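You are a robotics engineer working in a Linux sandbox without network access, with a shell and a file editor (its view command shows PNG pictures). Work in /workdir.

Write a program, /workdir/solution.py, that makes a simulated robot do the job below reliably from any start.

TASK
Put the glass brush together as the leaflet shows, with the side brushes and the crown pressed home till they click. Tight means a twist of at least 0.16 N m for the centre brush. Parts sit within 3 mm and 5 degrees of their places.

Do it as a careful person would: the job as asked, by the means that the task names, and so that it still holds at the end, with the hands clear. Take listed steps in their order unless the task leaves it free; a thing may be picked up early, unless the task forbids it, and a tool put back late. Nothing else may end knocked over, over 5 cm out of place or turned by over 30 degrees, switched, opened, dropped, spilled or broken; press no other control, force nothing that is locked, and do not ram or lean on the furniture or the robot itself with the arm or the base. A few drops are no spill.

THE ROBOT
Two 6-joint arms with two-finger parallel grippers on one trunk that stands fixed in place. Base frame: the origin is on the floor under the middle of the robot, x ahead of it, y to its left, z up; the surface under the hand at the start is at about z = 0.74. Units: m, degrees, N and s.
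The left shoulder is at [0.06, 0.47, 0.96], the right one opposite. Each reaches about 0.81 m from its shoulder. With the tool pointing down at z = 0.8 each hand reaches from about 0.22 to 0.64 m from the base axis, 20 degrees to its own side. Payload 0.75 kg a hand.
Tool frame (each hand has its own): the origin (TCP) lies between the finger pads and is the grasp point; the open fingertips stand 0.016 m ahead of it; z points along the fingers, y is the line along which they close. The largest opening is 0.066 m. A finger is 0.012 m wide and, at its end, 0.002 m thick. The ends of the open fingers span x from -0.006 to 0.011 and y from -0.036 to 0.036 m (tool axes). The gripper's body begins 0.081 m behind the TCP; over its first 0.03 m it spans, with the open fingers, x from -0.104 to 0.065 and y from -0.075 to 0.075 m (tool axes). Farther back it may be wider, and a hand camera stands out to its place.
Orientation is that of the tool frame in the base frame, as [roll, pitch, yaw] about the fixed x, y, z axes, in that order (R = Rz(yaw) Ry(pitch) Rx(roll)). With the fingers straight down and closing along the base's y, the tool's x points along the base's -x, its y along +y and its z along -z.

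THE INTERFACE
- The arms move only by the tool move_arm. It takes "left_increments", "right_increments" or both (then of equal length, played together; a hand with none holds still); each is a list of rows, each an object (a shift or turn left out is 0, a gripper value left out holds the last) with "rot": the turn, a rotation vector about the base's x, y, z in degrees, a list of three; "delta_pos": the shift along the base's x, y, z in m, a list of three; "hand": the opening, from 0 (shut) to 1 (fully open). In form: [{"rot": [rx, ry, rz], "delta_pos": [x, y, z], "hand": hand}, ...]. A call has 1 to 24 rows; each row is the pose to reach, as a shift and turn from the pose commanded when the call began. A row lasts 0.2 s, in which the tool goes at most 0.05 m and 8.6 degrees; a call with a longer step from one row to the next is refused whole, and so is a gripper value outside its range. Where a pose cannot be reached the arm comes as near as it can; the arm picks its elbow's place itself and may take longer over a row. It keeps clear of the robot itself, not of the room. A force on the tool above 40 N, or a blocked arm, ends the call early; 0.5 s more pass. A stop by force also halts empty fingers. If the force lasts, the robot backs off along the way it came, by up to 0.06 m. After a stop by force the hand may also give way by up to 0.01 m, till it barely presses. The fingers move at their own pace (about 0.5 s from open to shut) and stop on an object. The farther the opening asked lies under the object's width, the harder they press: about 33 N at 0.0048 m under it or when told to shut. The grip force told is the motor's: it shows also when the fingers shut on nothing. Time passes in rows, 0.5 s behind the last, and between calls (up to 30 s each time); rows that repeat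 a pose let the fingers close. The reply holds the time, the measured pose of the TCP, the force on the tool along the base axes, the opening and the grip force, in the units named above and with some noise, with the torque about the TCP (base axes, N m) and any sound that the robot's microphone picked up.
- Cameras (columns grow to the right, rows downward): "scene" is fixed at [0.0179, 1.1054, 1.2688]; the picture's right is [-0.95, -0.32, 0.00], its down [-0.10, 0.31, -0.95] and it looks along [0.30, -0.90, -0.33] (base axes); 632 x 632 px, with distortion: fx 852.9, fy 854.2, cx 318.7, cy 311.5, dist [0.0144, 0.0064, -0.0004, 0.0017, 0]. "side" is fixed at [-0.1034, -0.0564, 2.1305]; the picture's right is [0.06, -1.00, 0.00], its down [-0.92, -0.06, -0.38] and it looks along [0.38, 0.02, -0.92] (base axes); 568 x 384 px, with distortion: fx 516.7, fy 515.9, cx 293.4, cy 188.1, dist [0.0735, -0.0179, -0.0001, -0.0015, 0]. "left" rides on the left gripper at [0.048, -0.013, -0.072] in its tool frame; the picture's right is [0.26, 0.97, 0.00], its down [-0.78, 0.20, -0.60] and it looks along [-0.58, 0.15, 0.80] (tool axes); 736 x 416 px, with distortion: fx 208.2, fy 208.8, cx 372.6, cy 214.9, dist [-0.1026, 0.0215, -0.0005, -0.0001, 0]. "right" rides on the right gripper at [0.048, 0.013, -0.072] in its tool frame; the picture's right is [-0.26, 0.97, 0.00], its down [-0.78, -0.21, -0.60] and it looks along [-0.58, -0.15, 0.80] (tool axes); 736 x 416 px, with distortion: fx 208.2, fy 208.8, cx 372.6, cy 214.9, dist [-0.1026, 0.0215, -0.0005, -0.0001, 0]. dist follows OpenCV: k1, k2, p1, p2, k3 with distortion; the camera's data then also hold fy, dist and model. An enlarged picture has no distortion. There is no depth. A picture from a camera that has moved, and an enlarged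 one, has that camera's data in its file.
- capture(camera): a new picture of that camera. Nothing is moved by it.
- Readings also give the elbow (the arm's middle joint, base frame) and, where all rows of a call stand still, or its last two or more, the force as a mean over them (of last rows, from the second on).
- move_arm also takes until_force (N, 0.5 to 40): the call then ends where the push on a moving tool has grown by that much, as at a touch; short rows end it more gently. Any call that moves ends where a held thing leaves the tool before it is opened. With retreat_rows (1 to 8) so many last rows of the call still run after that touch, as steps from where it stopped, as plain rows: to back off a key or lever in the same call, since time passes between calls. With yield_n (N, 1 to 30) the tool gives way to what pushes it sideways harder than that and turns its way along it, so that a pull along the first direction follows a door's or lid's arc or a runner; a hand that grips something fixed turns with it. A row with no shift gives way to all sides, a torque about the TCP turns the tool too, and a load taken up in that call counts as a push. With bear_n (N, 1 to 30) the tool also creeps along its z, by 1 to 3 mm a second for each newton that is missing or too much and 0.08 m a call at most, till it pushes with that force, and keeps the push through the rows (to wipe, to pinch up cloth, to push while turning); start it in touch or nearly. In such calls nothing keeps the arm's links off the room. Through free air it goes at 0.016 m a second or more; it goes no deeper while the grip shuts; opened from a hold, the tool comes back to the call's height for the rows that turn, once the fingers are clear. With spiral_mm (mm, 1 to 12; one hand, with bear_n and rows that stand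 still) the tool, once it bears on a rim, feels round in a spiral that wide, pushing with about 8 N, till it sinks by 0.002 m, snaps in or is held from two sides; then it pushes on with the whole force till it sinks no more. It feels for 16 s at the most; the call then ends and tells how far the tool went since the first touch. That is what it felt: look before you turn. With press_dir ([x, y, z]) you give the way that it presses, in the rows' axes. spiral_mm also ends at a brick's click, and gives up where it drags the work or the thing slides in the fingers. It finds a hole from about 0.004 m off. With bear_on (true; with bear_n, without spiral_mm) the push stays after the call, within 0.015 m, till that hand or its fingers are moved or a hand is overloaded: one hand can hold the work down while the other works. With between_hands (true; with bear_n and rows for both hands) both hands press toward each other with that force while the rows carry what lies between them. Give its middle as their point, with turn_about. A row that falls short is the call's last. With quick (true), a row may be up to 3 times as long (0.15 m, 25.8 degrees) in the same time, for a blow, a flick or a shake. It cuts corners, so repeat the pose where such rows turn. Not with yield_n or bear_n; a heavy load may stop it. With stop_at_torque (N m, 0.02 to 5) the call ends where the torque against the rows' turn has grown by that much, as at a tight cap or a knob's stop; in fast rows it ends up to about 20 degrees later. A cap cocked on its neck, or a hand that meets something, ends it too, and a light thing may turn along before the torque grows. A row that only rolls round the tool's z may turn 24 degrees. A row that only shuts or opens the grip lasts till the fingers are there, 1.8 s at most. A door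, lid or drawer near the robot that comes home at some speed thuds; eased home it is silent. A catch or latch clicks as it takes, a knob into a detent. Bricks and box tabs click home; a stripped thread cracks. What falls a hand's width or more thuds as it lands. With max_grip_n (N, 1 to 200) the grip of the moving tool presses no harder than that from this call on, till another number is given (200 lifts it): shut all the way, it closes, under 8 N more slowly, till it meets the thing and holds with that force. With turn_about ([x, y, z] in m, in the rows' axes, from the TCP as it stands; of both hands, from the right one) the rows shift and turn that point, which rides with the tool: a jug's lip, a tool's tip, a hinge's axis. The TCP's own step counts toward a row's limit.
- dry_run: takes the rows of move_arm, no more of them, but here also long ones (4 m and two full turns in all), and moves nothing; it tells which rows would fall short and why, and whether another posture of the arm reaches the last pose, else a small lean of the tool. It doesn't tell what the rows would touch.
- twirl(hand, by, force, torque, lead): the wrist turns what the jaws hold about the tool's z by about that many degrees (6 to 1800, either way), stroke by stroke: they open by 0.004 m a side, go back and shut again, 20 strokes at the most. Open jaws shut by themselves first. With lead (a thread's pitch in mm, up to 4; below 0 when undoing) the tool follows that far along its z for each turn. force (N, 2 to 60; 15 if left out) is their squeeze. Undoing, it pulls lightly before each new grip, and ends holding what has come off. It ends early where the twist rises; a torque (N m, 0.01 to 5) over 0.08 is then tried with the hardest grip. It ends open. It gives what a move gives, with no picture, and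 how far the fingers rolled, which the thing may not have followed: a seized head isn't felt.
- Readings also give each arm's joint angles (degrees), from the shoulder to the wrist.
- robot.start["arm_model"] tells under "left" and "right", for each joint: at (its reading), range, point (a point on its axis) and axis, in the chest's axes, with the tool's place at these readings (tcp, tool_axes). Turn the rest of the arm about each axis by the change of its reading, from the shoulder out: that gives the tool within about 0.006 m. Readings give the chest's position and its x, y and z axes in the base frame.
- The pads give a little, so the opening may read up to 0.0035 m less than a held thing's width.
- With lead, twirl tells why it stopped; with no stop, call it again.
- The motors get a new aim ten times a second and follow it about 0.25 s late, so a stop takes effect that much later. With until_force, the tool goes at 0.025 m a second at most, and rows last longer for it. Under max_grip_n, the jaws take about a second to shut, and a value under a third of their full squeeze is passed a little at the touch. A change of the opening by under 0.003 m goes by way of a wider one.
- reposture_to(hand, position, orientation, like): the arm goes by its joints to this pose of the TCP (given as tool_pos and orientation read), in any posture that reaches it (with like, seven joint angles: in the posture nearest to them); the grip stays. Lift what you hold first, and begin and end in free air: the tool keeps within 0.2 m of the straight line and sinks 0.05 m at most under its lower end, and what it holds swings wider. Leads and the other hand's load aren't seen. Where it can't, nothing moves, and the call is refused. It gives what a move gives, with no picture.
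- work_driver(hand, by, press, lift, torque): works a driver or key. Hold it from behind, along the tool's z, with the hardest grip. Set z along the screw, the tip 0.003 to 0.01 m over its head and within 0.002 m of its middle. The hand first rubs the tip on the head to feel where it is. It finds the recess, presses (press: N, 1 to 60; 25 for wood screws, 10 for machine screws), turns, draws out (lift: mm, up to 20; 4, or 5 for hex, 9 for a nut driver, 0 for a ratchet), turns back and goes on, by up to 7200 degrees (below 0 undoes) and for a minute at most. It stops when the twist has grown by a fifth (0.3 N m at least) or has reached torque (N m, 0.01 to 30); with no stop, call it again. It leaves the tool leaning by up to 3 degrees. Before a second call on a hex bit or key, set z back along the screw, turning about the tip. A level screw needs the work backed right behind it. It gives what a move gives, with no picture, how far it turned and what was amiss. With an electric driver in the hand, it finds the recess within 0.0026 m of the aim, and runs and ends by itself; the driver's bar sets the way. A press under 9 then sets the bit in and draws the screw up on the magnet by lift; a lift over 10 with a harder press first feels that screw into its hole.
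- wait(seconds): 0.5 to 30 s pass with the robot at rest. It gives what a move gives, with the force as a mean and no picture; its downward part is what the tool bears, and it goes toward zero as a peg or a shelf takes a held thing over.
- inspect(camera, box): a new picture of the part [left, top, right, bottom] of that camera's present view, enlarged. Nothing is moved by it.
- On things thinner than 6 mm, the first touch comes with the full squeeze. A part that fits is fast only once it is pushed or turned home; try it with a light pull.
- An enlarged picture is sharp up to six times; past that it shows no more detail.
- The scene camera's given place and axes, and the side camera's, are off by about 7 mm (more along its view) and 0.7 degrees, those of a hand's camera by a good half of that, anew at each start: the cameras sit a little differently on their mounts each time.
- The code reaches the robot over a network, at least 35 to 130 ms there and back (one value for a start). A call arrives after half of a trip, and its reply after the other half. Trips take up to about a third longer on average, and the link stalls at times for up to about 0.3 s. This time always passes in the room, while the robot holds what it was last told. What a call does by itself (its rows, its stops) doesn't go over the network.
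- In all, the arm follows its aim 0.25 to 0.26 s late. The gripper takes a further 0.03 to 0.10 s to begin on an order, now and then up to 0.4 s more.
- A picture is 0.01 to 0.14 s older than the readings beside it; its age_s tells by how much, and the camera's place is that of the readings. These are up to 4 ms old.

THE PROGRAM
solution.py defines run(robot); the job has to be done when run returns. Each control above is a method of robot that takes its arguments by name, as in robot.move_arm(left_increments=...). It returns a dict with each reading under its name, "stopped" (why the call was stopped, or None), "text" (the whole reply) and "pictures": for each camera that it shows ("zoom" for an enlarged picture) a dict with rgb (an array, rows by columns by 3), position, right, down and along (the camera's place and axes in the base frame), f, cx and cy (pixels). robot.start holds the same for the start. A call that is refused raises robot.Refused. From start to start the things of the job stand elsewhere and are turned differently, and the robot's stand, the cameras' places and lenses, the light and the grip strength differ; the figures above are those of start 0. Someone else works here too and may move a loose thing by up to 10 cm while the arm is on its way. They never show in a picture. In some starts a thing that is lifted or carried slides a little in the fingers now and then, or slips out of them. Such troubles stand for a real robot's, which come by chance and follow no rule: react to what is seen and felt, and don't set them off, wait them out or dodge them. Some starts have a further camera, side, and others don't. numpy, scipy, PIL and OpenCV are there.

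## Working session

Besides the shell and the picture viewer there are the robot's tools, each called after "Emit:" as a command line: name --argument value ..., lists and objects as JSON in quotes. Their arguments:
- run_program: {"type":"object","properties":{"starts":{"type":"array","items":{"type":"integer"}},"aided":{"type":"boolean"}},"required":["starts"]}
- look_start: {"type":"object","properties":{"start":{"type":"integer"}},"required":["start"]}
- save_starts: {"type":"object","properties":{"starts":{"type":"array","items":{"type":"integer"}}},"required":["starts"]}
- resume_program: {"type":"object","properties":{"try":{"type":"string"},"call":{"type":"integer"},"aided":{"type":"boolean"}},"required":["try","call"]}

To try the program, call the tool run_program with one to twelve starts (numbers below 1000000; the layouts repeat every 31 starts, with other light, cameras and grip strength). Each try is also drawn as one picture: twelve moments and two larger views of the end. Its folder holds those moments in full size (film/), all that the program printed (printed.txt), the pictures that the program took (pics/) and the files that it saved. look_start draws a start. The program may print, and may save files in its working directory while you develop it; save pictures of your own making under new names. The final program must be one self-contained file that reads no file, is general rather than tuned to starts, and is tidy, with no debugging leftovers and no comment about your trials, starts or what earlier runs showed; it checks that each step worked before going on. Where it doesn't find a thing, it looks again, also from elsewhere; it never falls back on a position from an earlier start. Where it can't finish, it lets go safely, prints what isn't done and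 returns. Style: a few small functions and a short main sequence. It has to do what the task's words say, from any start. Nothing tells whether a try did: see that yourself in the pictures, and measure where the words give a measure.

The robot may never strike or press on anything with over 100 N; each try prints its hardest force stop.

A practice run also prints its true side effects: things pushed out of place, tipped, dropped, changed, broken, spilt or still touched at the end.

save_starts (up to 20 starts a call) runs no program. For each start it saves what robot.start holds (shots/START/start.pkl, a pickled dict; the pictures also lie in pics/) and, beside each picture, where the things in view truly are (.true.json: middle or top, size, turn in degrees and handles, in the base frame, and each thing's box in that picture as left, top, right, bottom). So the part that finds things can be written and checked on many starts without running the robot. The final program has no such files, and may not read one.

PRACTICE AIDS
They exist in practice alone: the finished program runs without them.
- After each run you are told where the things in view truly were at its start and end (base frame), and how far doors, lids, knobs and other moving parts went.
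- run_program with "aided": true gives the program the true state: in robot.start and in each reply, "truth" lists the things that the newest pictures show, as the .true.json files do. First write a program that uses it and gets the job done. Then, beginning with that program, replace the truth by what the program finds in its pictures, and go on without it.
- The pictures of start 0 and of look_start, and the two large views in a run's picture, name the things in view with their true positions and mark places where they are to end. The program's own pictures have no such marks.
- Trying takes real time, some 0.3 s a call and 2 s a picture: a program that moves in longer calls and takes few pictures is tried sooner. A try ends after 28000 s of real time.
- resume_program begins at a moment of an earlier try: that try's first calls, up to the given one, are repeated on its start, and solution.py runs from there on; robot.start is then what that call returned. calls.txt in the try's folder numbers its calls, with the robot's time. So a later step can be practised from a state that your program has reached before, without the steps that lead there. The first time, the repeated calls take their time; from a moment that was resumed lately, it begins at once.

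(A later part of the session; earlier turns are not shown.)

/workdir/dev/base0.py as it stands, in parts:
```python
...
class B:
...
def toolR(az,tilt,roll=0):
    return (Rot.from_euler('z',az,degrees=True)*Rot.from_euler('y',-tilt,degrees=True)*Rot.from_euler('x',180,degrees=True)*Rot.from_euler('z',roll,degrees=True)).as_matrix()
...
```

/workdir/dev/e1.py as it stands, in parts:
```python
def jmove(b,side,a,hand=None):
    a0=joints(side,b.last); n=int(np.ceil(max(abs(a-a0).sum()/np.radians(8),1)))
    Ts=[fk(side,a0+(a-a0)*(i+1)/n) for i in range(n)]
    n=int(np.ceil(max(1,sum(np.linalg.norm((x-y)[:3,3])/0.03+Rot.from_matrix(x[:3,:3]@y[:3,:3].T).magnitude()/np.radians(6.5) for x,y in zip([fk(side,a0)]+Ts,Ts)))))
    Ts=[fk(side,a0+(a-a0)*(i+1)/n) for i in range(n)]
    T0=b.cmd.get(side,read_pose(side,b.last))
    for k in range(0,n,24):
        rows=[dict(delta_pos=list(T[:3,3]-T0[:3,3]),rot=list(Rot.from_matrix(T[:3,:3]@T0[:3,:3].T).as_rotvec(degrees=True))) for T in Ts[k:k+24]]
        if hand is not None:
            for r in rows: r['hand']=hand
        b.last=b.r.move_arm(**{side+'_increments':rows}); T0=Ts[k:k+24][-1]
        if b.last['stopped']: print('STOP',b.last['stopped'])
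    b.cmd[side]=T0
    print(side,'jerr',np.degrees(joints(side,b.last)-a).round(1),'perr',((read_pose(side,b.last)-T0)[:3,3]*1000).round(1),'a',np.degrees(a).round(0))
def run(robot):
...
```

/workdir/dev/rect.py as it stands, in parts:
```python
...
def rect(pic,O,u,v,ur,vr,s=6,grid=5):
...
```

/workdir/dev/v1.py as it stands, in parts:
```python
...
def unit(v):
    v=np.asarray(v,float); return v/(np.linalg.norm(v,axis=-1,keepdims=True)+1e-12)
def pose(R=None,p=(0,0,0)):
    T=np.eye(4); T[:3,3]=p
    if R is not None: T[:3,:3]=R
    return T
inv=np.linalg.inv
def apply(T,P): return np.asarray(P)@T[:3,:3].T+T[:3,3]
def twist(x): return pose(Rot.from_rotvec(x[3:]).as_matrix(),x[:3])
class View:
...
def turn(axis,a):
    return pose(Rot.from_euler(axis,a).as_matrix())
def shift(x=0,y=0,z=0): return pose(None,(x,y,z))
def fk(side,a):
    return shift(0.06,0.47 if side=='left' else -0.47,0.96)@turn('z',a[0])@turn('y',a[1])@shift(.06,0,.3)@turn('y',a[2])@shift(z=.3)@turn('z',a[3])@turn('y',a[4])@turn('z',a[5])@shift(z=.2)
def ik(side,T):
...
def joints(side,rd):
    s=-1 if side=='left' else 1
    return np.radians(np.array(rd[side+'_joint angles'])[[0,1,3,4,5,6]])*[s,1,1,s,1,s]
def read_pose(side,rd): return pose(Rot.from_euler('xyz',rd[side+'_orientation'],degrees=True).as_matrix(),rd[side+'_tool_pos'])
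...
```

View /tmp/a.png

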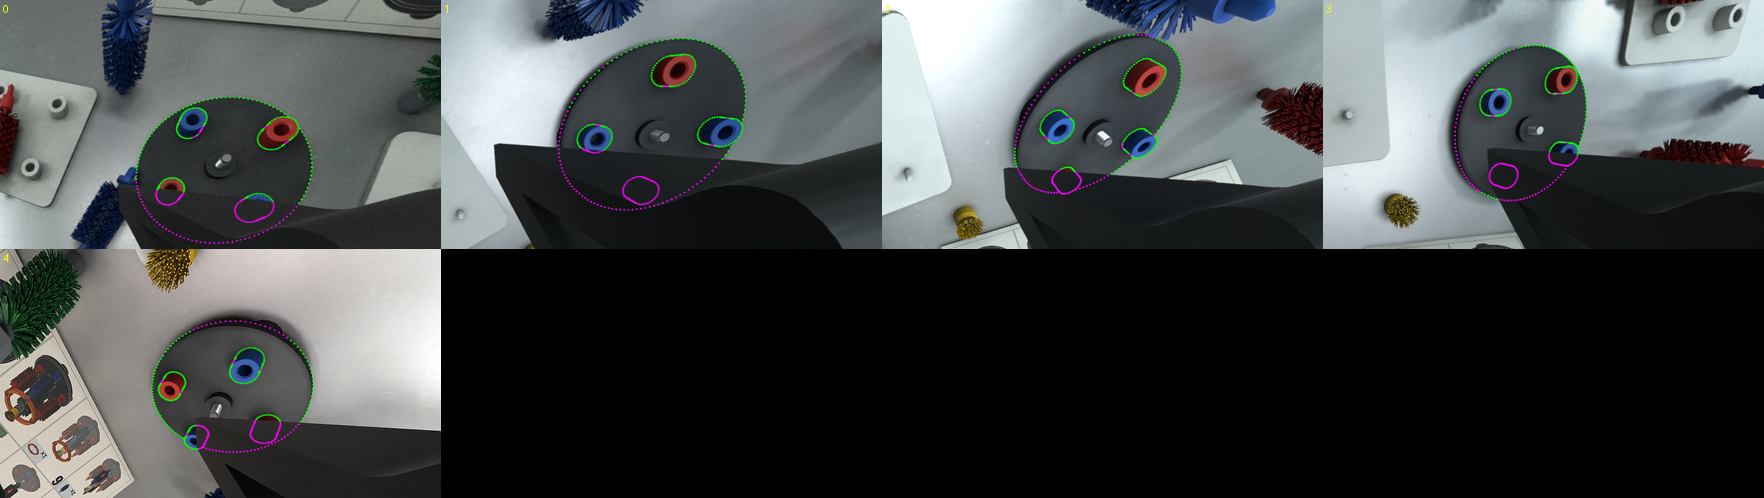

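```bash
cd /workdir; cat > dev/t3.py <<'E'
import sys,pickle,time; sys.path.insert(0,'dev')
from v1 import *
from scipy.optimize import least_squares
np.set_printoptions(precision=1,suppress=True,linewidth=170)
D=pickle.load(open('dev/cal.pkl','rb'))
truth={0:(0.444,-0.076,-86),1:(0.467,-0.055,-80),2:(0.476,-0.114,-89)}
def log(T): return np.r_[T[:3,3],Rot.from_matrix(T[:3,:3]).as_rotvec()]
def chain(side,a):
    F=[shift(0.06,0.47 if side=='left' else -0.47,0.96)@turn('z',a[0])]
    F.append(F[-1]@turn('y',a[1])); F.append(F[-1]@shift(.06,0,.3)@turn('y',a[2])); F.append(F[-1]@shift(z=.3)@turn('z',a[3])); F.append(F[-1]@turn('y',a[4])); F.append(F[-1]@turn('z',a[5]))
    return F
def grav(side,a):
    F=chain(side,a); ax=[2,1,1,2,1,2]
    M=[(1,0.8,apply(F[1],[0.02,0,0.2])),(2,0.75,apply(F[2],[0,0,0.17])),(5,0.8,apply(F[5],[-0.005,0,0.1]))]
    return np.array([sum(np.cross(p-F[j][:3,3],[0,0,-9.8*m])@F[j][:3,ax[j]] for k,m,p in M if k>=j) for j in range(6)])
for opts in (['B','X'],['d','X'],['d','B','X'],['d','B','X','c'],['d','B','X','c','s'],['d','B','X','c','g']):
  print(opts)
  for s in range(3):
    for side in ('left','right'):
        S=[d for d in D if d['start']==s and d['side']==side]
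        x,y,yaw=truth[s]; Tb=shift(x,y,0.74)@turn('z',np.radians(yaw+45))
        for d in S:
            d['a']=joints(side,d['read']); d['g']=grav(side,d['a'])
            d['X']=inv(fk(side,d['a']))@d['Tc']
            if (inv(d['C'])@inv(d['Tc'])@Tb)[0,0]<0: d['C']=d['C']@turn('z',np.pi); F=np.diag([-1,-1,1,-1,-1,1]); d['H']=F@d['H']@F
        sc=np.r_[[1e-3]*3,[np.pi/180]*3]
        def cam(p,d):
            P=dict(zip('dBXcsg',p.reshape(-1,6)))
            for k in P:
                if k not in opts: P[k]=P[k]*0
            a=d['a']+np.radians(P['d']+P['c']*d['g']+P['s']*np.tanh(d['g']*20)+P['g']*d['a'])
            Sh=shift(0.06,0.47 if side=='left' else -0.47,0.96)
            return Sh@twist(P['B']*sc)@inv(Sh)@fk(side,a)@d['X']@twist(P['X']*sc)
        def err(p,d):
            Tc=cam(p,d); return log(inv(d['C'])@inv(Tc)@Tb)
        def res(p):
            return np.concatenate([err(p,d)/[5e-4,5e-4,1e-3,3e-3,3e-3,2e-3] for d in S]+[p/np.r_[[5]*6,[30]*3,[5]*3,[4]*3,[.4]*3,[2]*18]])
        r=least_squares(res,np.zeros(36)); E=np.array([err(r.x,d) for d in S])/sc
        P=dict(zip('dBXcsg',r.x.reshape(-1,6)))
        print(' ',s,side[0],'rms',np.sqrt((E**2).mean(0)).round(2).tolist(),*[k+str(P[k]) for k in opts if len(opts)>2])
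E
python3 dev/t3.py
```

```text
['B', 'X']
  0 l rms [3.57, 2.85, 5.1, 0.41, 0.31, 0.39]
  0 r rms [8.05, 15.83, 16.23, 1.55, 0.65, 0.82]
  1 l rms [1.78, 1.54, 2.11, 0.14, 0.13, 0.23]
  1 r rms [1.98, 5.1, 5.91, 0.48, 0.15, 0.26]
  2 l rms [4.85, 3.52, 8.01, 0.3, 0.63, 0.5]
  2 r rms [3.49, 3.11, 4.98, 0.48, 0.79, 0.92]
['d', 'X']
  0 l rms [0.52, 0.6, 0.46, 0.28, 0.11, 0.17]
  0 r rms [0.94, 0.76, 0.88, 0.19, 0.52, 0.28]
  1 l rms [0.81, 0.79, 0.84, 0.34, 0.25, 0.2]
  1 r rms [0.71, 0.61, 0.7, 0.22, 0.1, 0.13]
  2 l rms [0.32, 0.29, 0.46, 0.14, 0.1, 0.07]
  2 r rms [0.81, 1.26, 2.0, 0.42, 0.29, 0.11]
['d', 'B', 'X']
  0 l rms [0.17, 0.19, 0.31, 0.06, 0.05, 0.03] d[ 0.1  0.1 -0.1 -1.6  1.2 -0.1] B[ 5.6  3.7 -0.7 -0.1 -0.   0.1] X[-1.4 -0.4  0.3  0.1  0.2  0.1]
  0 r rms [0.17, 0.34, 0.24, 0.05, 0.04, 0.05] d[ 0.6  0.1 -0.1 -4.6 -1.5 -2.7] B[-6.5  4.5 -3.2 -0.2 -0.2  0.6] X[-1.2 -0.2 -4.4  0.2  0.1  0. ]
  1 l rms [0.46, 0.37, 0.46, 0.08, 0.06, 0.09] d[ 0.2  0.7 -0.6 -0.5 -0.5  2.6] B[-6.8 -2.  -1.1  0.1 -0.4  0.2] X[ 1.6 -1.4 -5.2 -0.2 -0.1 -0.1]
  1 r rms [0.45, 0.24, 0.4, 0.07, 0.08, 0.06] d[-0.2  0.5 -0.3  1.6  0.3  0.5] B[ 1.7 -3.7 -2.5  0.1 -0.3 -0.2] X[ 0.2  1.8 -2.3 -0.3 -0.  -0. ]
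  2 l rms [0.16, 0.18, 0.34, 0.04, 0.04, 0.02] d[-0.4 -0.1  0.2  2.7 -0.9 -2.1] B[-1.5 -2.7  1.1  0.2  0.1 -0.4] X[ 3.5  0.  -5.3  0.1 -0.1 -0.1]
  2 r rms [0.16, 0.29, 0.33, 0.05, 0.05, 0.03] d[ 0.  -0.3 -0.  -0.4  2.7  0.5] B[ 8.5  1.2  0.1 -0.2  0.5  0. ] X[-3.3  0.6  3.4  0.3  0.1  0.1]
['d', 'B', 'X', 'c']
  0 l rms [0.15, 0.19, 0.26, 0.06, 0.05, 0.03] d[ 0.1  0.3 -0.3 -1.6  1.2 -0.1] B[ 5.3  4.1 -0.2 -0.1 -0.   0.1] X[-1.4 -0.6  0.5  0.1  0.2  0.1] c[ 0. -0.  0. -0.  0. -0.]
  0 r rms [0.19, 0.26, 0.22, 0.04, 0.04, 0.05] d[ 0.6 -0.   0.2 -4.6 -1.5 -2.7] B[-6.1  5.  -3.5 -0.1 -0.3  0.6] X[-1.2 -0.2 -4.6  0.2  0.1  0. ] c[ 0.   0.  -0.   0.1 -0.   0.2]
  1 l rms [0.44, 0.38, 0.45, 0.07, 0.06, 0.08] d[ 0.2  0.7 -0.9 -0.5 -0.5  2.6] B[-6.9 -1.7  0.1 -0.  -0.4  0.2] X[ 1.7 -2.  -4.3 -0.2 -0.1 -0.1] c[-0.   0.   0.1  0.2  0.1  0.8]
  1 r rms [0.43, 0.23, 0.36, 0.07, 0.07, 0.06] d[-0.2  0.7 -0.   1.6  0.2  0.5] B[ 1.4 -4.  -1.6  0.2 -0.5 -0.2] X[ 0.2  1.5 -1.5 -0.3 -0.  -0. ] c[-0.  -0.  -0.1  0.2  0.2  0.3]
  2 l rms [0.16, 0.17, 0.33, 0.04, 0.05, 0.02] d[-0.4  0.1  0.   2.7 -0.9 -2.1] B[-1.7 -2.4  1.6  0.1  0.1 -0.4] X[ 3.5 -0.2 -4.9  0.1 -0.1 -0.1] c[ 0.  -0.   0.   0.1  0.   0.1]
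  2 r rms [0.14, 0.21, 0.33, 0.04, 0.05, 0.03] d[ 0.  -0.1  0.4 -0.4  2.7  0.5] B[ 8.2  0.8 -0.1 -0.3  0.6  0. ] X[-3.3  0.8  3.1  0.3  0.1  0.1] c[-0.  -0.  -0.2 -0.2 -0.   0.1]
['d', 'B', 'X', 'c', 's']
  0 l rms [0.15, 0.19, 0.25, 0.06, 0.05, 0.03] d[ 0.1  0.3 -0.2 -1.6  1.2 -0.1] B[ 5.3  4.  -0.2 -0.1 -0.   0.1] X[-1.4 -0.6  0.5  0.1  0.2  0.1] c[-0. -0.  0. -0.  0. -0.] s[-0.  0. -0.  0.  0. -0.]
  0 r rms [0.14, 0.26, 0.22, 0.05, 0.04, 0.05] d[ 0.6 -0.   0.1 -4.6 -1.5 -2.7] B[-6.1  4.9 -3.4 -0.2 -0.3  0.6] X[-1.2 -0.2 -4.5  0.2  0.1  0. ] c[-0.   0.  -0.   0.2 -0.   0. ] s[ 0. -0.  0. -0.  0.  0.]
  1 l rms [0.37, 0.38, 0.42, 0.06, 0.06, 0.08] d[ 0.2  0.7 -0.3 -0.5 -0.5  2.7] B[-7.1 -1.9 -0.1 -0.  -0.4  0.2] X[ 1.6 -1.9 -4.4 -0.2 -0.1 -0.1] c[ 0.  -0.  -0.1  0.1  0.   0. ] s[ 0.   0.1 -0.   0.   0.1  0.1]
  1 r rms [0.42, 0.24, 0.37, 0.07, 0.07, 0.06] d[-0.2  0.6 -0.1  1.6  0.2  0.5] B[ 1.4 -4.1 -1.7  0.2 -0.4 -0.2] X[ 0.2  1.5 -1.6 -0.3 -0.  -0. ] c[-0.  -0.  -0.1  0.2  0.2 -0.1] s[-0.   0.1 -0.  -0.  -0.   0. ]
  2 l rms [0.16, 0.17, 0.33, 0.04, 0.05, 0.02] d[-0.4  0.1  0.1  2.7 -0.9 -2.1] B[-1.8 -2.4  1.6  0.1  0.1 -0.4] X[ 3.5 -0.2 -4.9  0.1 -0.1 -0.1] c[-0.  -0.   0.   0.1  0.  -0. ] s[0. 0. 0. 0. 0. 0.]
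  2 r rms [0.14, 0.2, 0.32, 0.04, 0.05, 0.03] d[ 0.  -0.1  0.3 -0.4  2.7  0.5] B[ 8.2  0.8 -0.1 -0.3  0.6  0. ] X[-3.3  0.8  3.1  0.3  0.1  0.1] c[ 0.  -0.  -0.1 -0.2  0.1  0. ] s[-0. -0.  0.  0. -0.  0.]
['d', 'B', 'X', 'c', 'g']
  0 l rms [0.14, 0.14, 0.2, 0.06, 0.05, 0.02] d[ 0.1 -0.   0.  -1.6  1.1 -0.1] B[ 5.6  3.6 -0.7 -0.1 -0.   0.1] X[-1.4 -0.4  0.3  0.1  0.2  0.1] c[ 0.   0.  -0.   0.5  0.1 -0.1] g[ 0.  -0.3 -0.   0.3  0.  -0. ]
  0 r rms [0.2, 0.19, 0.18, 0.04, 0.04, 0.04] d[ 0.6 -0.2  0.1 -4.6 -1.3 -2.7] B[-6.2  5.  -3.2 -0.1 -0.3  0.6] X[-1.1 -0.4 -4.4  0.2  0.1  0. ] c[ 0.   0.1 -0.   0.2 -0.2  0.2] g[ 0.  -0.3  0.   0.  -0.1 -0. ]
  1 l rms [0.4, 0.37, 0.4, 0.07, 0.06, 0.06] d[ 0.1  1.5 -1.3 -0.5 -0.6  2.6] B[-6.9 -1.6  0.4 -0.  -0.5  0.1] X[ 1.7 -1.9 -4.2 -0.2 -0.1 -0.1] c[ 0.  -0.1  0.2  0.6  0.1  1.2] g[-0.1  0.6 -0.1  0.2  0.  -0. ]
  1 r rms [0.41, 0.24, 0.4, 0.06, 0.07, 0.05] d[-0.1  0.6 -0.1  1.6  0.   0.5] B[ 1.5 -4.2 -1.6  0.2 -0.5 -0.1] X[ 0.2  1.5 -1.6 -0.3 -0.  -0. ] c[-0.   0.  -0.1  0.5  0.3  0.1] g[-0.  -0.1  0.   0.2  0.1 -0. ]
  2 l rms [0.16, 0.14, 0.29, 0.04, 0.04, 0.03] d[-0.4 -0.3  0.1  2.7 -0.8 -2.1] B[-1.4 -2.8  1.1  0.1  0.1 -0.4] X[ 3.5 -0.3 -4.9  0.1 -0.1 -0.1] c[ 0.  0.  0.  0. -0.  0.] g[ 0.1 -0.1  0.  -0.  -0.   0. ]
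  2 r rms [0.15, 0.18, 0.31, 0.04, 0.05, 0.02] d[ 0.  -0.1  0.1 -0.3  2.5  0.5] B[ 8.4  0.9 -0.1 -0.3  0.5  0. ] X[-3.3  0.7  3.3  0.3  0.1  0.1] c[ 0.  -0.  -0.1  0.1  0.2  0.1] g[ 0.   0.2  0.1  0.1  0.1 -0. ]
```

```bash
cd /workdir; cat > /tmp/h.py <<'E'
import sys,pickle; sys.path.insert(0,'dev')
from v1 import *
from rect import rect
ims=[];f=[]
for s in (0,1):
  for l in pickle.load(open(f'runs/005_start{s}/log.pkl','rb')):
    if l['tag']=='hand' and s==1:
        T=read_pose('left',l['read']); d=unit(T[:3,3]-l['pic']['position'])
        u=T[:3,0] if abs(T[:3,0]@d)<0.5 else T[:3,1]
        print(T.round(2),d)
        im=rect(l['pic'],T[:3,3],u,-T[:3,2],(-140,140),(-40,240),s=3,grid=10); ims.append((255*(im/255.)**0.75).astype(np.uint8))
    if l['tag']=='finger' and s==0 and l['cam']=='left': f.append(cv2.resize(l['pic']['rgb'],(420,237))); print(l['read']['left_width'])
cv2.imwrite('/tmp/a.png',np.vstack([np.hstack(ims),np.hstack(f)])[...,::-1])
E
python3 /tmp/h.py
```

```text
0.0661
0.0441
0.022
0.0
[[-0.95 -0.32 -0.01  0.36]
 [-0.32  0.95  0.01  0.25]
 [ 0.01  0.01 -1.    1.  ]
 [ 0.    0.    0.    1.  ]] [ 0.3626 -0.9111 -0.1961]
[[-0.33  0.94 -0.03  0.36]
 [ 0.94  0.33 -0.    0.25]
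 [ 0.01 -0.03 -1.    1.  ]
 [ 0.    0.    0.    1.  ]] [ 0.3614 -0.9116 -0.1959]
```

View /tmp/a.png

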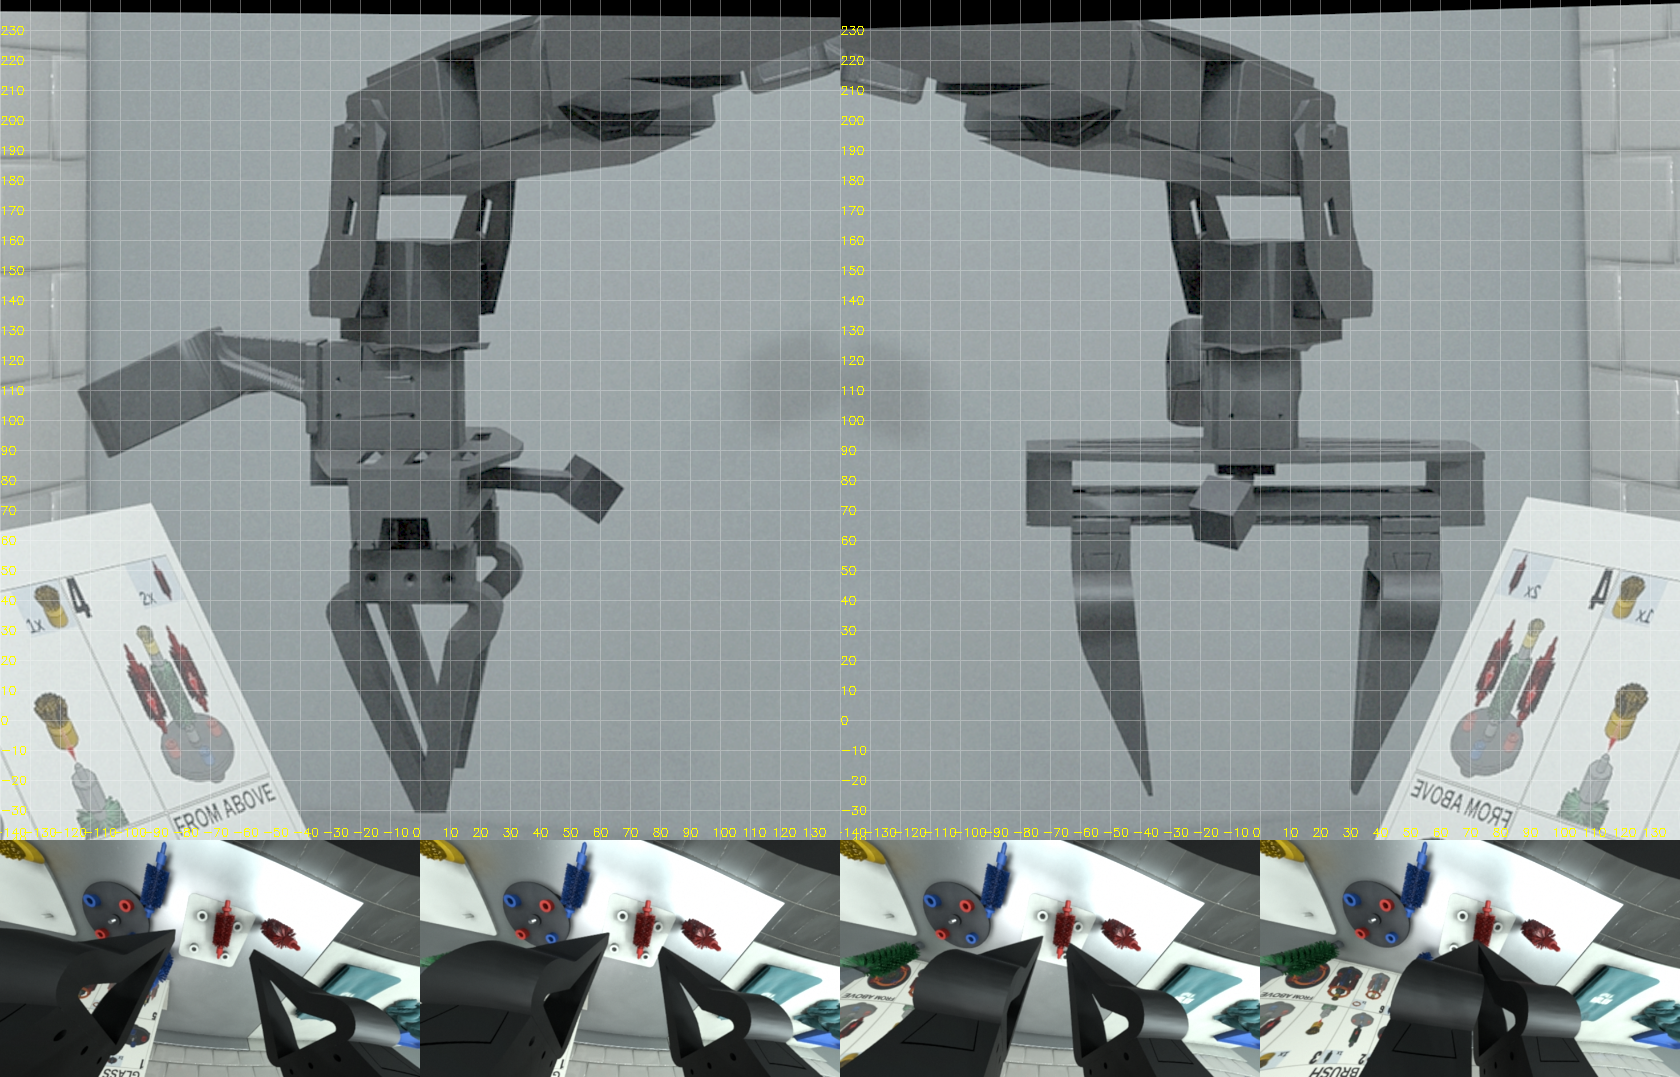

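```bash
cd /workdir; python3 - <<'E'
s=open('dev/e1.py').read()
s=s[:s.index('def run')].replace("    print(side,'jerr'","    if 0: print(side,'jerr'")
open('dev/e0.py','w').write(s)
E
cat > dev/e2.py <<'E'
def run(robot):
    b=B(robot); b.cmd={}
    side='right'; np.set_printoptions(precision=2)
    T=pose(toolR(45,25,180),(0.42,-0.12,0.95)); a=ik(side,T)
    def show(tag):
        q=ik(side,read_pose(side,b.last)); c=ik(side,b.cmd[side])
        print(tag,'t',b.last['t'],'lag',np.degrees(c-q),'q',np.degrees(q-a),'mm',(read_pose(side,b.last)-T)[:3,3]*1000,'F',b.last[side+'_force'])
    jmove(b,side,a)
    for sg in (1,-1):
        jmove(b,side,a+sg*np.radians([4,-3,-4,6,6,6])); jmove(b,side,a); show('arr')
        for w in (0.5,1,3,10,30):
            b.last=robot.wait(seconds=w); show('  w')
    for k in list(range(1,9))+list(range(7,-5,-1)):
        jmove(b,side,a+k*np.radians([0.3,0.3,0.3,0.3,0.3,0.3])); show('s%d'%k)
    for sg in (1,-1):
        jmove(b,side,a+sg*np.radians([4,-3,-4,6,6,6]))
        T0=b.cmd[side]; Ts=[fk(side,a+sg*np.radians([1,-1.6,-1.6,2,2,2])*(-1)**(i//2)*(1-i//2/10)) for i in range(22)]
        rows=[dict(delta_pos=list(X[:3,3]-T0[:3,3]),rot=list(Rot.from_matrix(X[:3,:3]@T0[:3,:3].T).as_rotvec(degrees=True))) for X in Ts]
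        b.last=robot.move_arm(right_increments=rows,quick=True); b.cmd[side]=Ts[-1]; show('dith')
        b.last=robot.wait(seconds=5); show('  w')
E
cat dev/base0.py dev/v1.py dev/e0.py dev/e2.py > solution.py
```

```text
(no output)
```

Emit:
run_program --starts '[2]' --aided true

```text
start 2: the program ran to its end; ended at 148 s after 41 calls; force stops 0; side effects: none; picture: runs/006_start2/film.png
truly, at the start (base frame, m): brush base middle [0.476, -0.114, 0.763], turned -89.0 degrees; guide ring middle [0.485, -0.483, 0.753], turned -120.0 degrees; centre brush middle [0.582, -0.307, 0.827], turned 116.0 degrees; crown brush middle [0.469, -0.267, 0.767], turned 88.0 degrees; side brush middle [0.566, 0.148, 0.819], turned 12.0 degrees; side brush middle [0.367, 0.273, 0.819], turned -176.0 degrees; side brush middle [0.525, 0.063, 0.819], turned 170.0 degrees; side brush middle [0.503, 0.279, 0.819], turned -116.0 degrees; side brush board middle [0.407, 0.114, 0.753], turned -73.0 degrees; centre brush board middle [0.421, -0.395, 0.752], turned -86.0 degrees
truly, at the end (base frame, m): brush base middle [0.476, -0.114, 0.763], turned -89.0 degrees; guide ring middle [0.485, -0.483, 0.753], turned -120.0 degrees; centre brush middle [0.582, -0.307, 0.827], turned 116.0 degrees; crown brush middle [0.469, -0.267, 0.767], turned 88.0 degrees; side brush middle [0.566, 0.148, 0.819], turned 12.0 degrees; side brush middle [0.367, 0.273, 0.819], turned -176.0 degrees; side brush middle [0.525, 0.063, 0.819], turned 170.0 degrees; side brush middle [0.503, 0.279, 0.819], turned -116.0 degrees; side brush board middle [0.407, 0.114, 0.753], turned -73.0 degrees; centre brush board middle [0.421, -0.395, 0.752], turned -86.0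 degrees; glass brush leaflet middle [0.766, -0.174, 0.873], turned -98.0 degrees
 -1.06  0.4   1.25] q [1.11 1.06 2.01 2.86 1.4  0.55] mm [-22.7   1.3 -23.3] F [1.4, 1.3, 3.9]
s7 t 110.5 lag [ 0.63  0.68 -0.04 -1.38  0.13  1.23] q [1.47 1.42 2.14 3.48 1.97 0.87] mm [-28.    2.6 -27.7] F [-0.5, 0.2, 2.3]
s8 t 111.4 lag [ 0.6   0.85 -0.27 -1.25  0.22  1.31] q [1.8  1.55 2.67 3.65 2.18 1.09] mm [-32.9   2.2 -32.2] F [1.7, -0.1, 2.6]
s7 t 112.2 lag [ 0.23  0.48 -0.55 -1.06 -0.25  0.79] q [1.87 1.62 2.65 3.16 2.35 1.31] mm [-32.8   1.4 -32.9] F [-2.1, -2.9, 0.7]
s6 t 113.1 lag [ 0.26  0.2  -0.87 -1.42 -0.07  0.96] q [1.54 1.6  2.67 3.22 1.87 0.84] mm [-29.8   0.6 -32.3] F [-2.3, -0.1, 0.9]
s5 t 113.9 lag [ 0.35 -0.12 -1.08 -1.75  0.04  1.07] q [1.15 1.62 2.58 3.25 1.46 0.43] mm [-26.2  -0.3 -31.5] F [-4.0, -2.1, -0.8]
s4 t 114.7 lag [ 0.24 -0.4  -1.03 -1.4  -0.18  1.27] q [ 0.96  1.6   2.23  2.6   1.38 -0.07] mm [-22.3  -1.1 -29.2] F [-5.0, -4.3, -2.7]
s3 t 115.8 lag [ 0.39 -0.7  -0.9  -1.68 -0.53  1.47] q [ 0.51  1.6   1.8   2.58  1.43 -0.57] mm [-18.   -2.3 -26.7] F [-3.8, -2.5, -4.6]
s2 t 116.8 lag [ 0.38 -0.91 -0.72 -1.5  -0.51  1.5 ] q [ 0.22  1.51  1.32  2.1   1.11 -0.9 ] mm [-12.8  -2.4 -22.7] F [-2.8, -3.0, -3.8]
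s1 t 117.9 lag [ 0.39 -1.24 -0.47 -1.48 -0.64  1.64] q [-0.09  1.54  0.77  1.78  0.94 -1.34] mm [ -7.9  -2.5 -19.4] F [-1.4, -0.9, -5.4]
s0 t 118.9 lag [ 0.43 -1.54 -0.46 -1.98 -0.75  1.79] q [-0.43  1.54  0.46  1.98  0.75 -1.79] mm [ -4.6  -2.7 -17.3] F [-2.8, -0.7, -4.7]
s-1 t 119.9 lag [ 0.38 -1.51 -0.73 -1.79 -0.51  1.67] q [-0.68  1.21  0.43  1.49  0.21 -1.97] mm [ -0.7  -3.8 -13.5] F [1.3, 1.7, -4.2]
s-2 t 121.1 lag [ 0.29 -1.56 -0.61 -1.57 -0.46  1.64] q [-0.89  0.96  0.01  0.97 -0.14 -2.24] mm [ 3.9 -3.8 -8.2] F [0.5, 0.6, -6.6]
s-3 t 122.3 lag [ 0.51 -1.48 -0.8  -2.05 -0.36  1.84] q [-1.41  0.58 -0.1   1.15 -0.54 -2.74] mm [ 8.2 -5.5 -3.6] F [-0.7, -0.3, -6.3]
s-4 t 123.3 lag [ 0.37 -1.57 -0.67 -1.89 -0.56  1.69] q [-1.57  0.37 -0.53  0.69 -0.64 -2.89] mm [11.7 -5.7  1.1] F [-0.2, -0.4, -5.4]
dith t 130.0 lag [ 0.51 -0.44 -0.18 -1.65 -0.33  1.81] q [-0.51  0.44  0.18  1.65  0.33 -1.81] mm [-1.2 -1.6 -5.4] F [2.6, 3.2, 1.4]
  w t 135.6 lag [ 0.53 -0.4  -0.26 -1.66 -0.29  1.84] q [-0.53  0.4   0.26  1.66  0.29 -1.84] mm [-1.3 -1.9 -5.5] F [2.1, 1.9, 0.0]
dith t 142.1 lag [ 0.52 -0.34 -0.82 -1.41  0.03  1.48] q [-0.52  0.34  0.82  1.41 -0.03 -1.48] mm [-2.2 -3.6 -8.1] F [1.3, 0.0, -1.0]
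  w t 147.7 lag [ 0.51 -0.22 -0.86 -1.47  0.14  1.61] q [-0.51  0.22  0.86  1.47 -0.14 -1.61] mm [-2.2 -3.3 -7.1] F [1.8, 1.2, -1.4]
```

```bash
cd /workdir; head -16 runs/006_start2/printed.txt
```

```text
arr t 6.3 lag [-0.05  0.91  0.02 -1.66 -0.86  0.92] q [ 0.05 -0.91 -0.02  1.66  0.86 -0.92] mm [-5.   1.6  6.9] F [1.8, 2.6, 5.4]
  w t 7.4 lag [ 0.04  0.82 -0.02 -1.63 -0.84  1.07] q [-0.04 -0.82  0.02  1.63  0.84 -1.07] mm [-4.5  0.9  5.9] F [0.5, 1.3, 4.8]
  w t 9.0 lag [ 0.05  0.75  0.   -1.63 -0.9   1.08] q [-0.05 -0.75 -0.    1.63  0.9  -1.08] mm [-4.5  0.8  5.4] F [0.4, -0.4, 4.8]
  w t 12.7 lag [ 0.09  0.69 -0.2  -1.45 -0.53  1.09] q [-0.09 -0.69  0.2   1.45  0.53 -1.09] mm [-3.8  0.3  4.1] F [2.8, 1.1, 3.5]
  w t 23.3 lag [ 0.1   0.59 -0.41 -1.31 -0.41  1.01] q [-0.1  -0.59  0.41  1.31  0.41 -1.01] mm [-4.  -0.5  2. ] F [0.0, -0.9, 1.8]
  w t 53.9 lag [ 0.15  0.42 -0.56 -1.35 -0.19  1.08] q [-0.15 -0.42  0.56  1.35  0.19 -1.08] mm [-3.8 -0.8 -0.1] F [-1.0, -0.1, -0.4]
arr t 57.0 lag [ 0.51 -1.74 -0.04 -1.14 -0.65  1.19] q [-0.51  1.74  0.04  1.14  0.65 -1.19] mm [ -0.9  -3.1 -16.3] F [2.9, 2.7, -3.8]
  w t 58.1 lag [ 0.49 -1.58 -0.07 -1.37 -0.59  1.24] q [-0.49  1.58  0.07  1.37  0.59 -1.24] mm [ -1.3  -2.5 -15. ] F [4.8, 4.2, -2.6]
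  w t 59.8 lag [ 0.51 -1.56  0.01 -1.38 -0.59  1.27] q [-0.51  1.56 -0.01  1.38  0.59 -1.27] mm [ -0.9  -2.3 -14.3] F [4.2, 4.8, -2.8]
  w t 63.4 lag [ 0.51 -1.43 -0.11 -1.39 -0.4   1.27] q [-0.51  1.43  0.11  1.39  0.4  -1.27] mm [ -0.9  -2.2 -13.7] F [5.0, 4.5, -2.2]
  w t 74.0 lag [ 0.5  -1.17 -0.06 -1.4  -0.3   1.27] q [-0.5   1.17  0.06  1.4   0.3  -1.27] mm [ -0.5  -1.7 -11. ] F [3.5, 4.5, -2.1]
  w t 104.7 lag [ 0.46 -0.73 -0.01 -1.39 -0.3   1.23] q [-0.46  0.73  0.01  1.39  0.3  -1.23] mm [-0.4 -1.2 -6.8] F [1.9, 2.5, -0.6]
s1 t 105.5 lag [ 0.58 -0.43  0.26 -1.07  0.05  1.25] q [-0.28  0.73  0.04  1.37  0.25 -0.95] mm [-1.5 -0.1 -7. ] F [6.7, 5.3, 2.2]
s2 t 106.3 lag [ 0.49 -0.14  0.29 -1.09 -0.08  1.41] q [ 0.11  0.74  0.31  1.69  0.68 -0.81] mm [-6.4  1.  -9.3] F [4.1, 3.7, 1.4]
s3 t 107.2 lag [ 0.49  0.16  0.1  -1.2   0.01  1.54] q [ 0.41  0.74  0.8   2.1   0.89 -0.64] mm [-11.2   1.4 -12.6] F [2.0, 2.6, 2.9]
s4 t 108.0 lag [ 0.56  0.44  0.09 -1.1   0.07  1.1 ] q [0.64 0.76 1.11 2.3  1.13 0.1 ] mm [-14.7   1.5 -15. ] F [2.4, 1.4, 2.6]
```

```bash
cd /workdir; cat > /tmp/n.py <<'E'
import sys,pickle; sys.path.insert(0,'dev')
from v1 import *
np.set_printoptions(precision=2,suppress=True,linewidth=170)
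def log(T): return np.r_[T[:3,3]*1000,Rot.from_matrix(T[:3,:3]).as_rotvec(degrees=True)]
D=pickle.load(open('dev/cal.pkl','rb'))
for s in range(3):
  for side in ('left','right'):
    S=[d for d in D if d['start']==s and d['side']==side]
    A=np.array([log(inv(fk(side,joints(side,d['read'])))@read_pose(side,d['read'])) for d in S])
    X=[inv(read_pose(side,d['read']))@d['Tc'] for d in S]; B=np.array([log(x@inv(X[0])) for x in X])
    X=[inv(fk(side,joints(side,d['read'])))@d['Tc'] for d in S]; C=np.array([log(x@inv(X[0])) for x in X])
    print(s,side[0],'fk-read',A.mean(0),A.std(0),'| cam-read',B.std(0),'| cam-fk',C.std(0))
    print('    ',np.mean([log(x) for x in X],0))
for s in range(0,16,3):
    st=pickle.load(open(f'shots/{s}/start.pkl','rb'))
    for side in ('left','right'):
        m=st['arm_model'][side]; P=np.array(m['point']); print(s,side[0],P[1]*1000,np.array(st['chest position'])*1000,log(inv(read_pose(side,st))@View(st['pictures'][side]).T),st['pictures'][side]['dist'][:2], m['range'][4:])
E
python3 /tmp/n.py
```

```text
0 l fk-read [-0.11  0.   -0.51  0.   -0.04 -0.05] [0.35 0.41 0.37 0.05 0.05 0.06] | cam-read [0.49 0.51 0.29 0.09 0.09 0.09] | cam-fk [0.58 0.7  0.33 0.08 0.11 0.11]
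     [ 48.07 -12.89 -72.14 -31.19 -23.98  72.41]
0 r fk-read [-0.09 -0.04 -0.37 -0.   -0.03  0.07] [0.34 0.45 0.33 0.05 0.05 0.05] | cam-read [0.4  0.28 0.27 0.06 0.08 0.1 ] | cam-fk [0.63 0.47 0.29 0.06 0.07 0.11]
     [ 48.24  12.88 -72.75 -25.68 -33.43 100.93]
1 l fk-read [-0.05  0.06 -0.58  0.02 -0.05 -0.04] [0.38 0.34 0.27 0.06 0.05 0.04] | cam-read [0.9  0.87 0.35 0.07 0.07 0.08] | cam-fk [0.91 0.93 0.39 0.07 0.07 0.08]
     [ 48.1  -12.63 -72.11 -31.21 -24.    72.35]
1 r fk-read [ 0.15 -0.09 -0.32  0.   -0.05  0.03] [0.32 0.31 0.32 0.05 0.04 0.05] | cam-read [0.42 0.28 0.23 0.09 0.06 0.07] | cam-fk [0.67 0.46 0.35 0.08 0.07 0.05]
     [ 48.59  12.82 -72.56 -25.76 -33.39 100.87]
2 l fk-read [-0.03 -0.01 -0.45 -0.01 -0.06 -0.06] [0.47 0.37 0.34 0.05 0.05 0.03] | cam-read [0.92 0.82 0.39 0.13 0.2  0.13] | cam-fk [1.34 1.02 0.54 0.14 0.17 0.14]
     [ 48.47 -12.52 -72.3  -31.22 -24.01  72.41]
2 r fk-read [ 0.05  0.02 -0.21 -0.01 -0.04  0.05] [0.26 0.31 0.24 0.05 0.04 0.05] | cam-read [0.44 0.3  0.29 0.13 0.12 0.12] | cam-fk [0.46 0.43 0.37 0.13 0.12 0.1 ]
     [ 48.43  12.79 -72.51 -25.76 -33.4  100.72]
0 l [ 60. 470.   0.] [ -0.2   0.  959.9] [ 47.6  -12.7  -71.76 -31.07 -23.91  72.55] [-0.1   0.02] [[-175.0, 175.0], [-105.0, 126.0], [-175.0, 175.0]]
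0 r [  60. -470.    0.] [ -0.2   0.  959.9] [ 48.61  12.98 -72.17 -25.51 -33.37 100.89] [-0.1   0.02] [[-175.0, 175.0], [-105.0, 126.0], [-175.0, 175.0]]
3 l [ 60. 470.   0.] [ -0.   -0.  959.9] [ 47.3  -12.35 -71.6  -31.2  -24.05  72.41] [-0.1   0.02] [[-175.0, 175.0], [-105.0, 126.0], [-175.0, 175.0]]
3 r [  60. -470.    0.] [ -0.   -0.  959.9] [ 48.64  12.78 -72.29 -25.82 -33.35 100.8 ] [-0.1   0.02] [[-175.0, 175.0], [-105.0, 126.0], [-175.0, 175.0]]
6 l [ 60. 470.   0.] [ -0.    0.  959.9] [ 47.7  -13.4  -71.46 -31.16 -23.9   72.43] [-0.1   0.02] [[-175.0, 175.0], [-105.0, 126.0], [-175.0, 175.0]]
6 r [  60. -470.    0.] [ -0.    0.  959.9] [ 48.38  13.13 -72.51 -25.67 -33.32 100.79] [-0.1   0.02] [[-175.0, 175.0], [-105.0, 126.0], [-175.0, 175.0]]
9 l [ 60. 470.   0.] [  0.3   0.  959.9] [ 47.87 -11.73 -71.41 -31.05 -23.94  72.49] [-0.1   0.02] [[-175.0, 175.0], [-105.0, 126.0], [-175.0, 175.0]]
9 r [  60. -470.    0.] [  0.3   0.  959.9] [ 48.31  12.65 -72.09 -25.6  -33.34 100.76] [-0.1   0.02] [[-175.0, 175.0], [-105.0, 126.0], [-175.0, 175.0]]
12 l [ 60. 470.   0.] [ -0.1   0.1 959.8] [ 48.57 -12.55 -71.28 -31.28 -24.    72.49] [-0.1   0.02] [[-175.0, 175.0], [-105.0, 126.0], [-175.0, 175.0]]
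12 r [  60. -470.    0.] [ -0.1   0.1 959.8] [ 48.5   12.67 -71.78 -25.8  -33.34 100.78] [-0.1   0.02] [[-175.0, 175.0], [-105.0, 126.0], [-175.0, 175.0]]
15 l [ 60. 470.   0.] [  0.    0.  960.2] [ 49.   -12.45 -71.39 -31.16 -23.97  72.43] [-0.1   0.02] [[-175.0, 175.0], [-105.0, 126.0], [-175.0, 175.0]]
15 r [  60. -470.    0.] [  0.    0.  960.2] [ 48.18  12.58 -72.35 -25.69 -33.31 100.74] [-0.1   0.02] [[-175.0, 175.0], [-105.0, 126.0], [-175.0, 175.0]]
```

```bash
cd /workdir; cat > /tmp/n.py <<'E'
import sys,re; sys.path.insert(0,'dev')
from v1 import *
np.set_printoptions(precision=2,suppress=True,linewidth=170)
for s in range(3):
  for side in ('left','right'):
    E=[];A=[]
    for l in open(f'runs/005_start{s}/printed.txt'):
        if l.startswith(side):
            m=[np.array(x.split(),float) for x in re.findall(r'\[(.*?)\]',l)]; E.append(m[0]); A.append(m[2])
    E=np.array(E); A=np.array(A); d=np.diff(A,axis=0); E=E[1:]; A=A[1:]
    # remove the constant Cartesian offset
    Js=[]
    for a in np.radians(A):
        T=fk(side,a); J=np.array([np.r_[(fk(side,a+e*1e-5)-T)[:3,3],Rot.from_matrix(fk(side,a+e*1e-5)[:3,:3]@T[:3,:3].T).as_rotvec()]/1e-5 for e in np.eye(6)]).T; Js.append(inv(J))
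    reach=np.array([np.hypot(*(fk(side,a)[:2,3]-0.12*fk(side,a)[:2,2]-(0.06,0.47 if side=='left' else -0.47))) for a in np.radians(A)])
    rows=[];y=[]
    for k in range(len(A)):
        for j in range(6):
            if abs(d[k,j])<4: continue
            r=np.zeros(16); r[:6]=Js[k][j]*[1e-3,1e-3,1e-3,0.01745,0.01745,0.01745]*57.3; r[6+j]=-np.sign(d[k,j])
            if j==1: r[12]=-np.sign(d[k,j])*(reach[k]-0.5)*10; r[13]=reach[k]*2; 
            if j==2: r[14]=1
            rows.append(r); y.append(E[k,j])
    R=np.array(rows); x=np.linalg.solve(R.T@R+1e-3*np.eye(16),R.T@y); print(s,side[0],'off',x[:6],'w',x[6:12],'w2/dm',x[12].round(2),'sag',x[13:15],'rms',np.std(R@x-y).round(2))
E
python3 /tmp/n.py
```

```text
0 l off [-0.57  0.42  2.3   0.37  0.97  0.55] w [0.22 1.16 0.49 0.02 0.14 0.29] w2/dm 0.27 sag [0.91 0.4 ] rms 1.07
0 r off [-3.29 -3.64 -4.39 -1.19  1.69 -0.62] w [ 0.17  1.46  0.56 -0.16  0.29 -0.07] w2/dm 0.29 sag [ 0.76 -1.03] rms 0.8
1 l off [ 4.32  0.07 -4.03  0.67  1.25  0.64] w [0.12 1.51 0.75 0.04 0.53 0.27] w2/dm 0.73 sag [-0.22  1.19] rms 1.09
1 r off [-2.41 -4.82 -0.09 -0.76  1.08 -0.66] w [ 0.27  1.31  0.08 -0.3   0.11  0.05] w2/dm 0.38 sag [ 1.32 -1.11] rms 0.75
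2 l off [ -3.71   5.41 -12.13   1.83   2.63   0.82] w [ 0.18  0.84  0.16 -0.18  0.42  0.05] w2/dm 0.3 sag [ 0.78 -2.08] rms 0.99
2 r off [ 2.77  1.27 13.54  0.93 -0.58 -0.  ] w [0.17 1.33 0.73 0.66 0.77 0.26] w2/dm 0.44 sag [1.77 1.39] rms 0.79
```

```bash
cd /workdir; sed -i 's/Rot.from_matrix(fk(side,a+e\*1e-5)\[:3,:3\]@T\[:3,:3\].T)/Rot.from_matrix(T[:3,:3].T@fk(side,a+e*1e-5)[:3,:3])/' /tmp/n.py; python3 /tmp/n.py
```

```text
0 l off [-0.26  0.14  8.14  0.77 -0.81  0.03] w [0.18 1.26 0.45 0.22 0.28 0.35] w2/dm 0.24 sag [1.51 0.37] rms 0.26
0 r off [-0.01 -0.28  8.29 -0.86 -0.71 -0.06] w [0.23 1.2  0.46 0.27 0.34 0.36] w2/dm 0.19 sag [1.56 0.27] rms 0.19
1 l off [-0.67  0.12  9.11  1.08 -0.75  0.03] w [0.14 1.23 0.49 0.2  0.3  0.41] w2/dm 0.23 sag [1.56 0.29] rms 0.17
1 r off [ 0.04 -0.05  8.92 -0.96 -0.68 -0.01] w [0.29 1.3  0.54 0.37 0.31 0.29] w2/dm 0.21 sag [1.62 0.26] rms 0.17
2 l off [ 1.2  -1.46 10.62  1.08 -0.74  0.05] w [0.12 1.08 0.41 0.27 0.31 0.27] w2/dm 0.19 sag [1.34 0.49] rms 0.23
2 r off [-0.73 -0.63  7.83 -0.9  -0.68 -0.01] w [0.21 1.26 0.59 0.35 0.36 0.36] w2/dm 0.24 sag [1.72 0.23] rms 0.18
```

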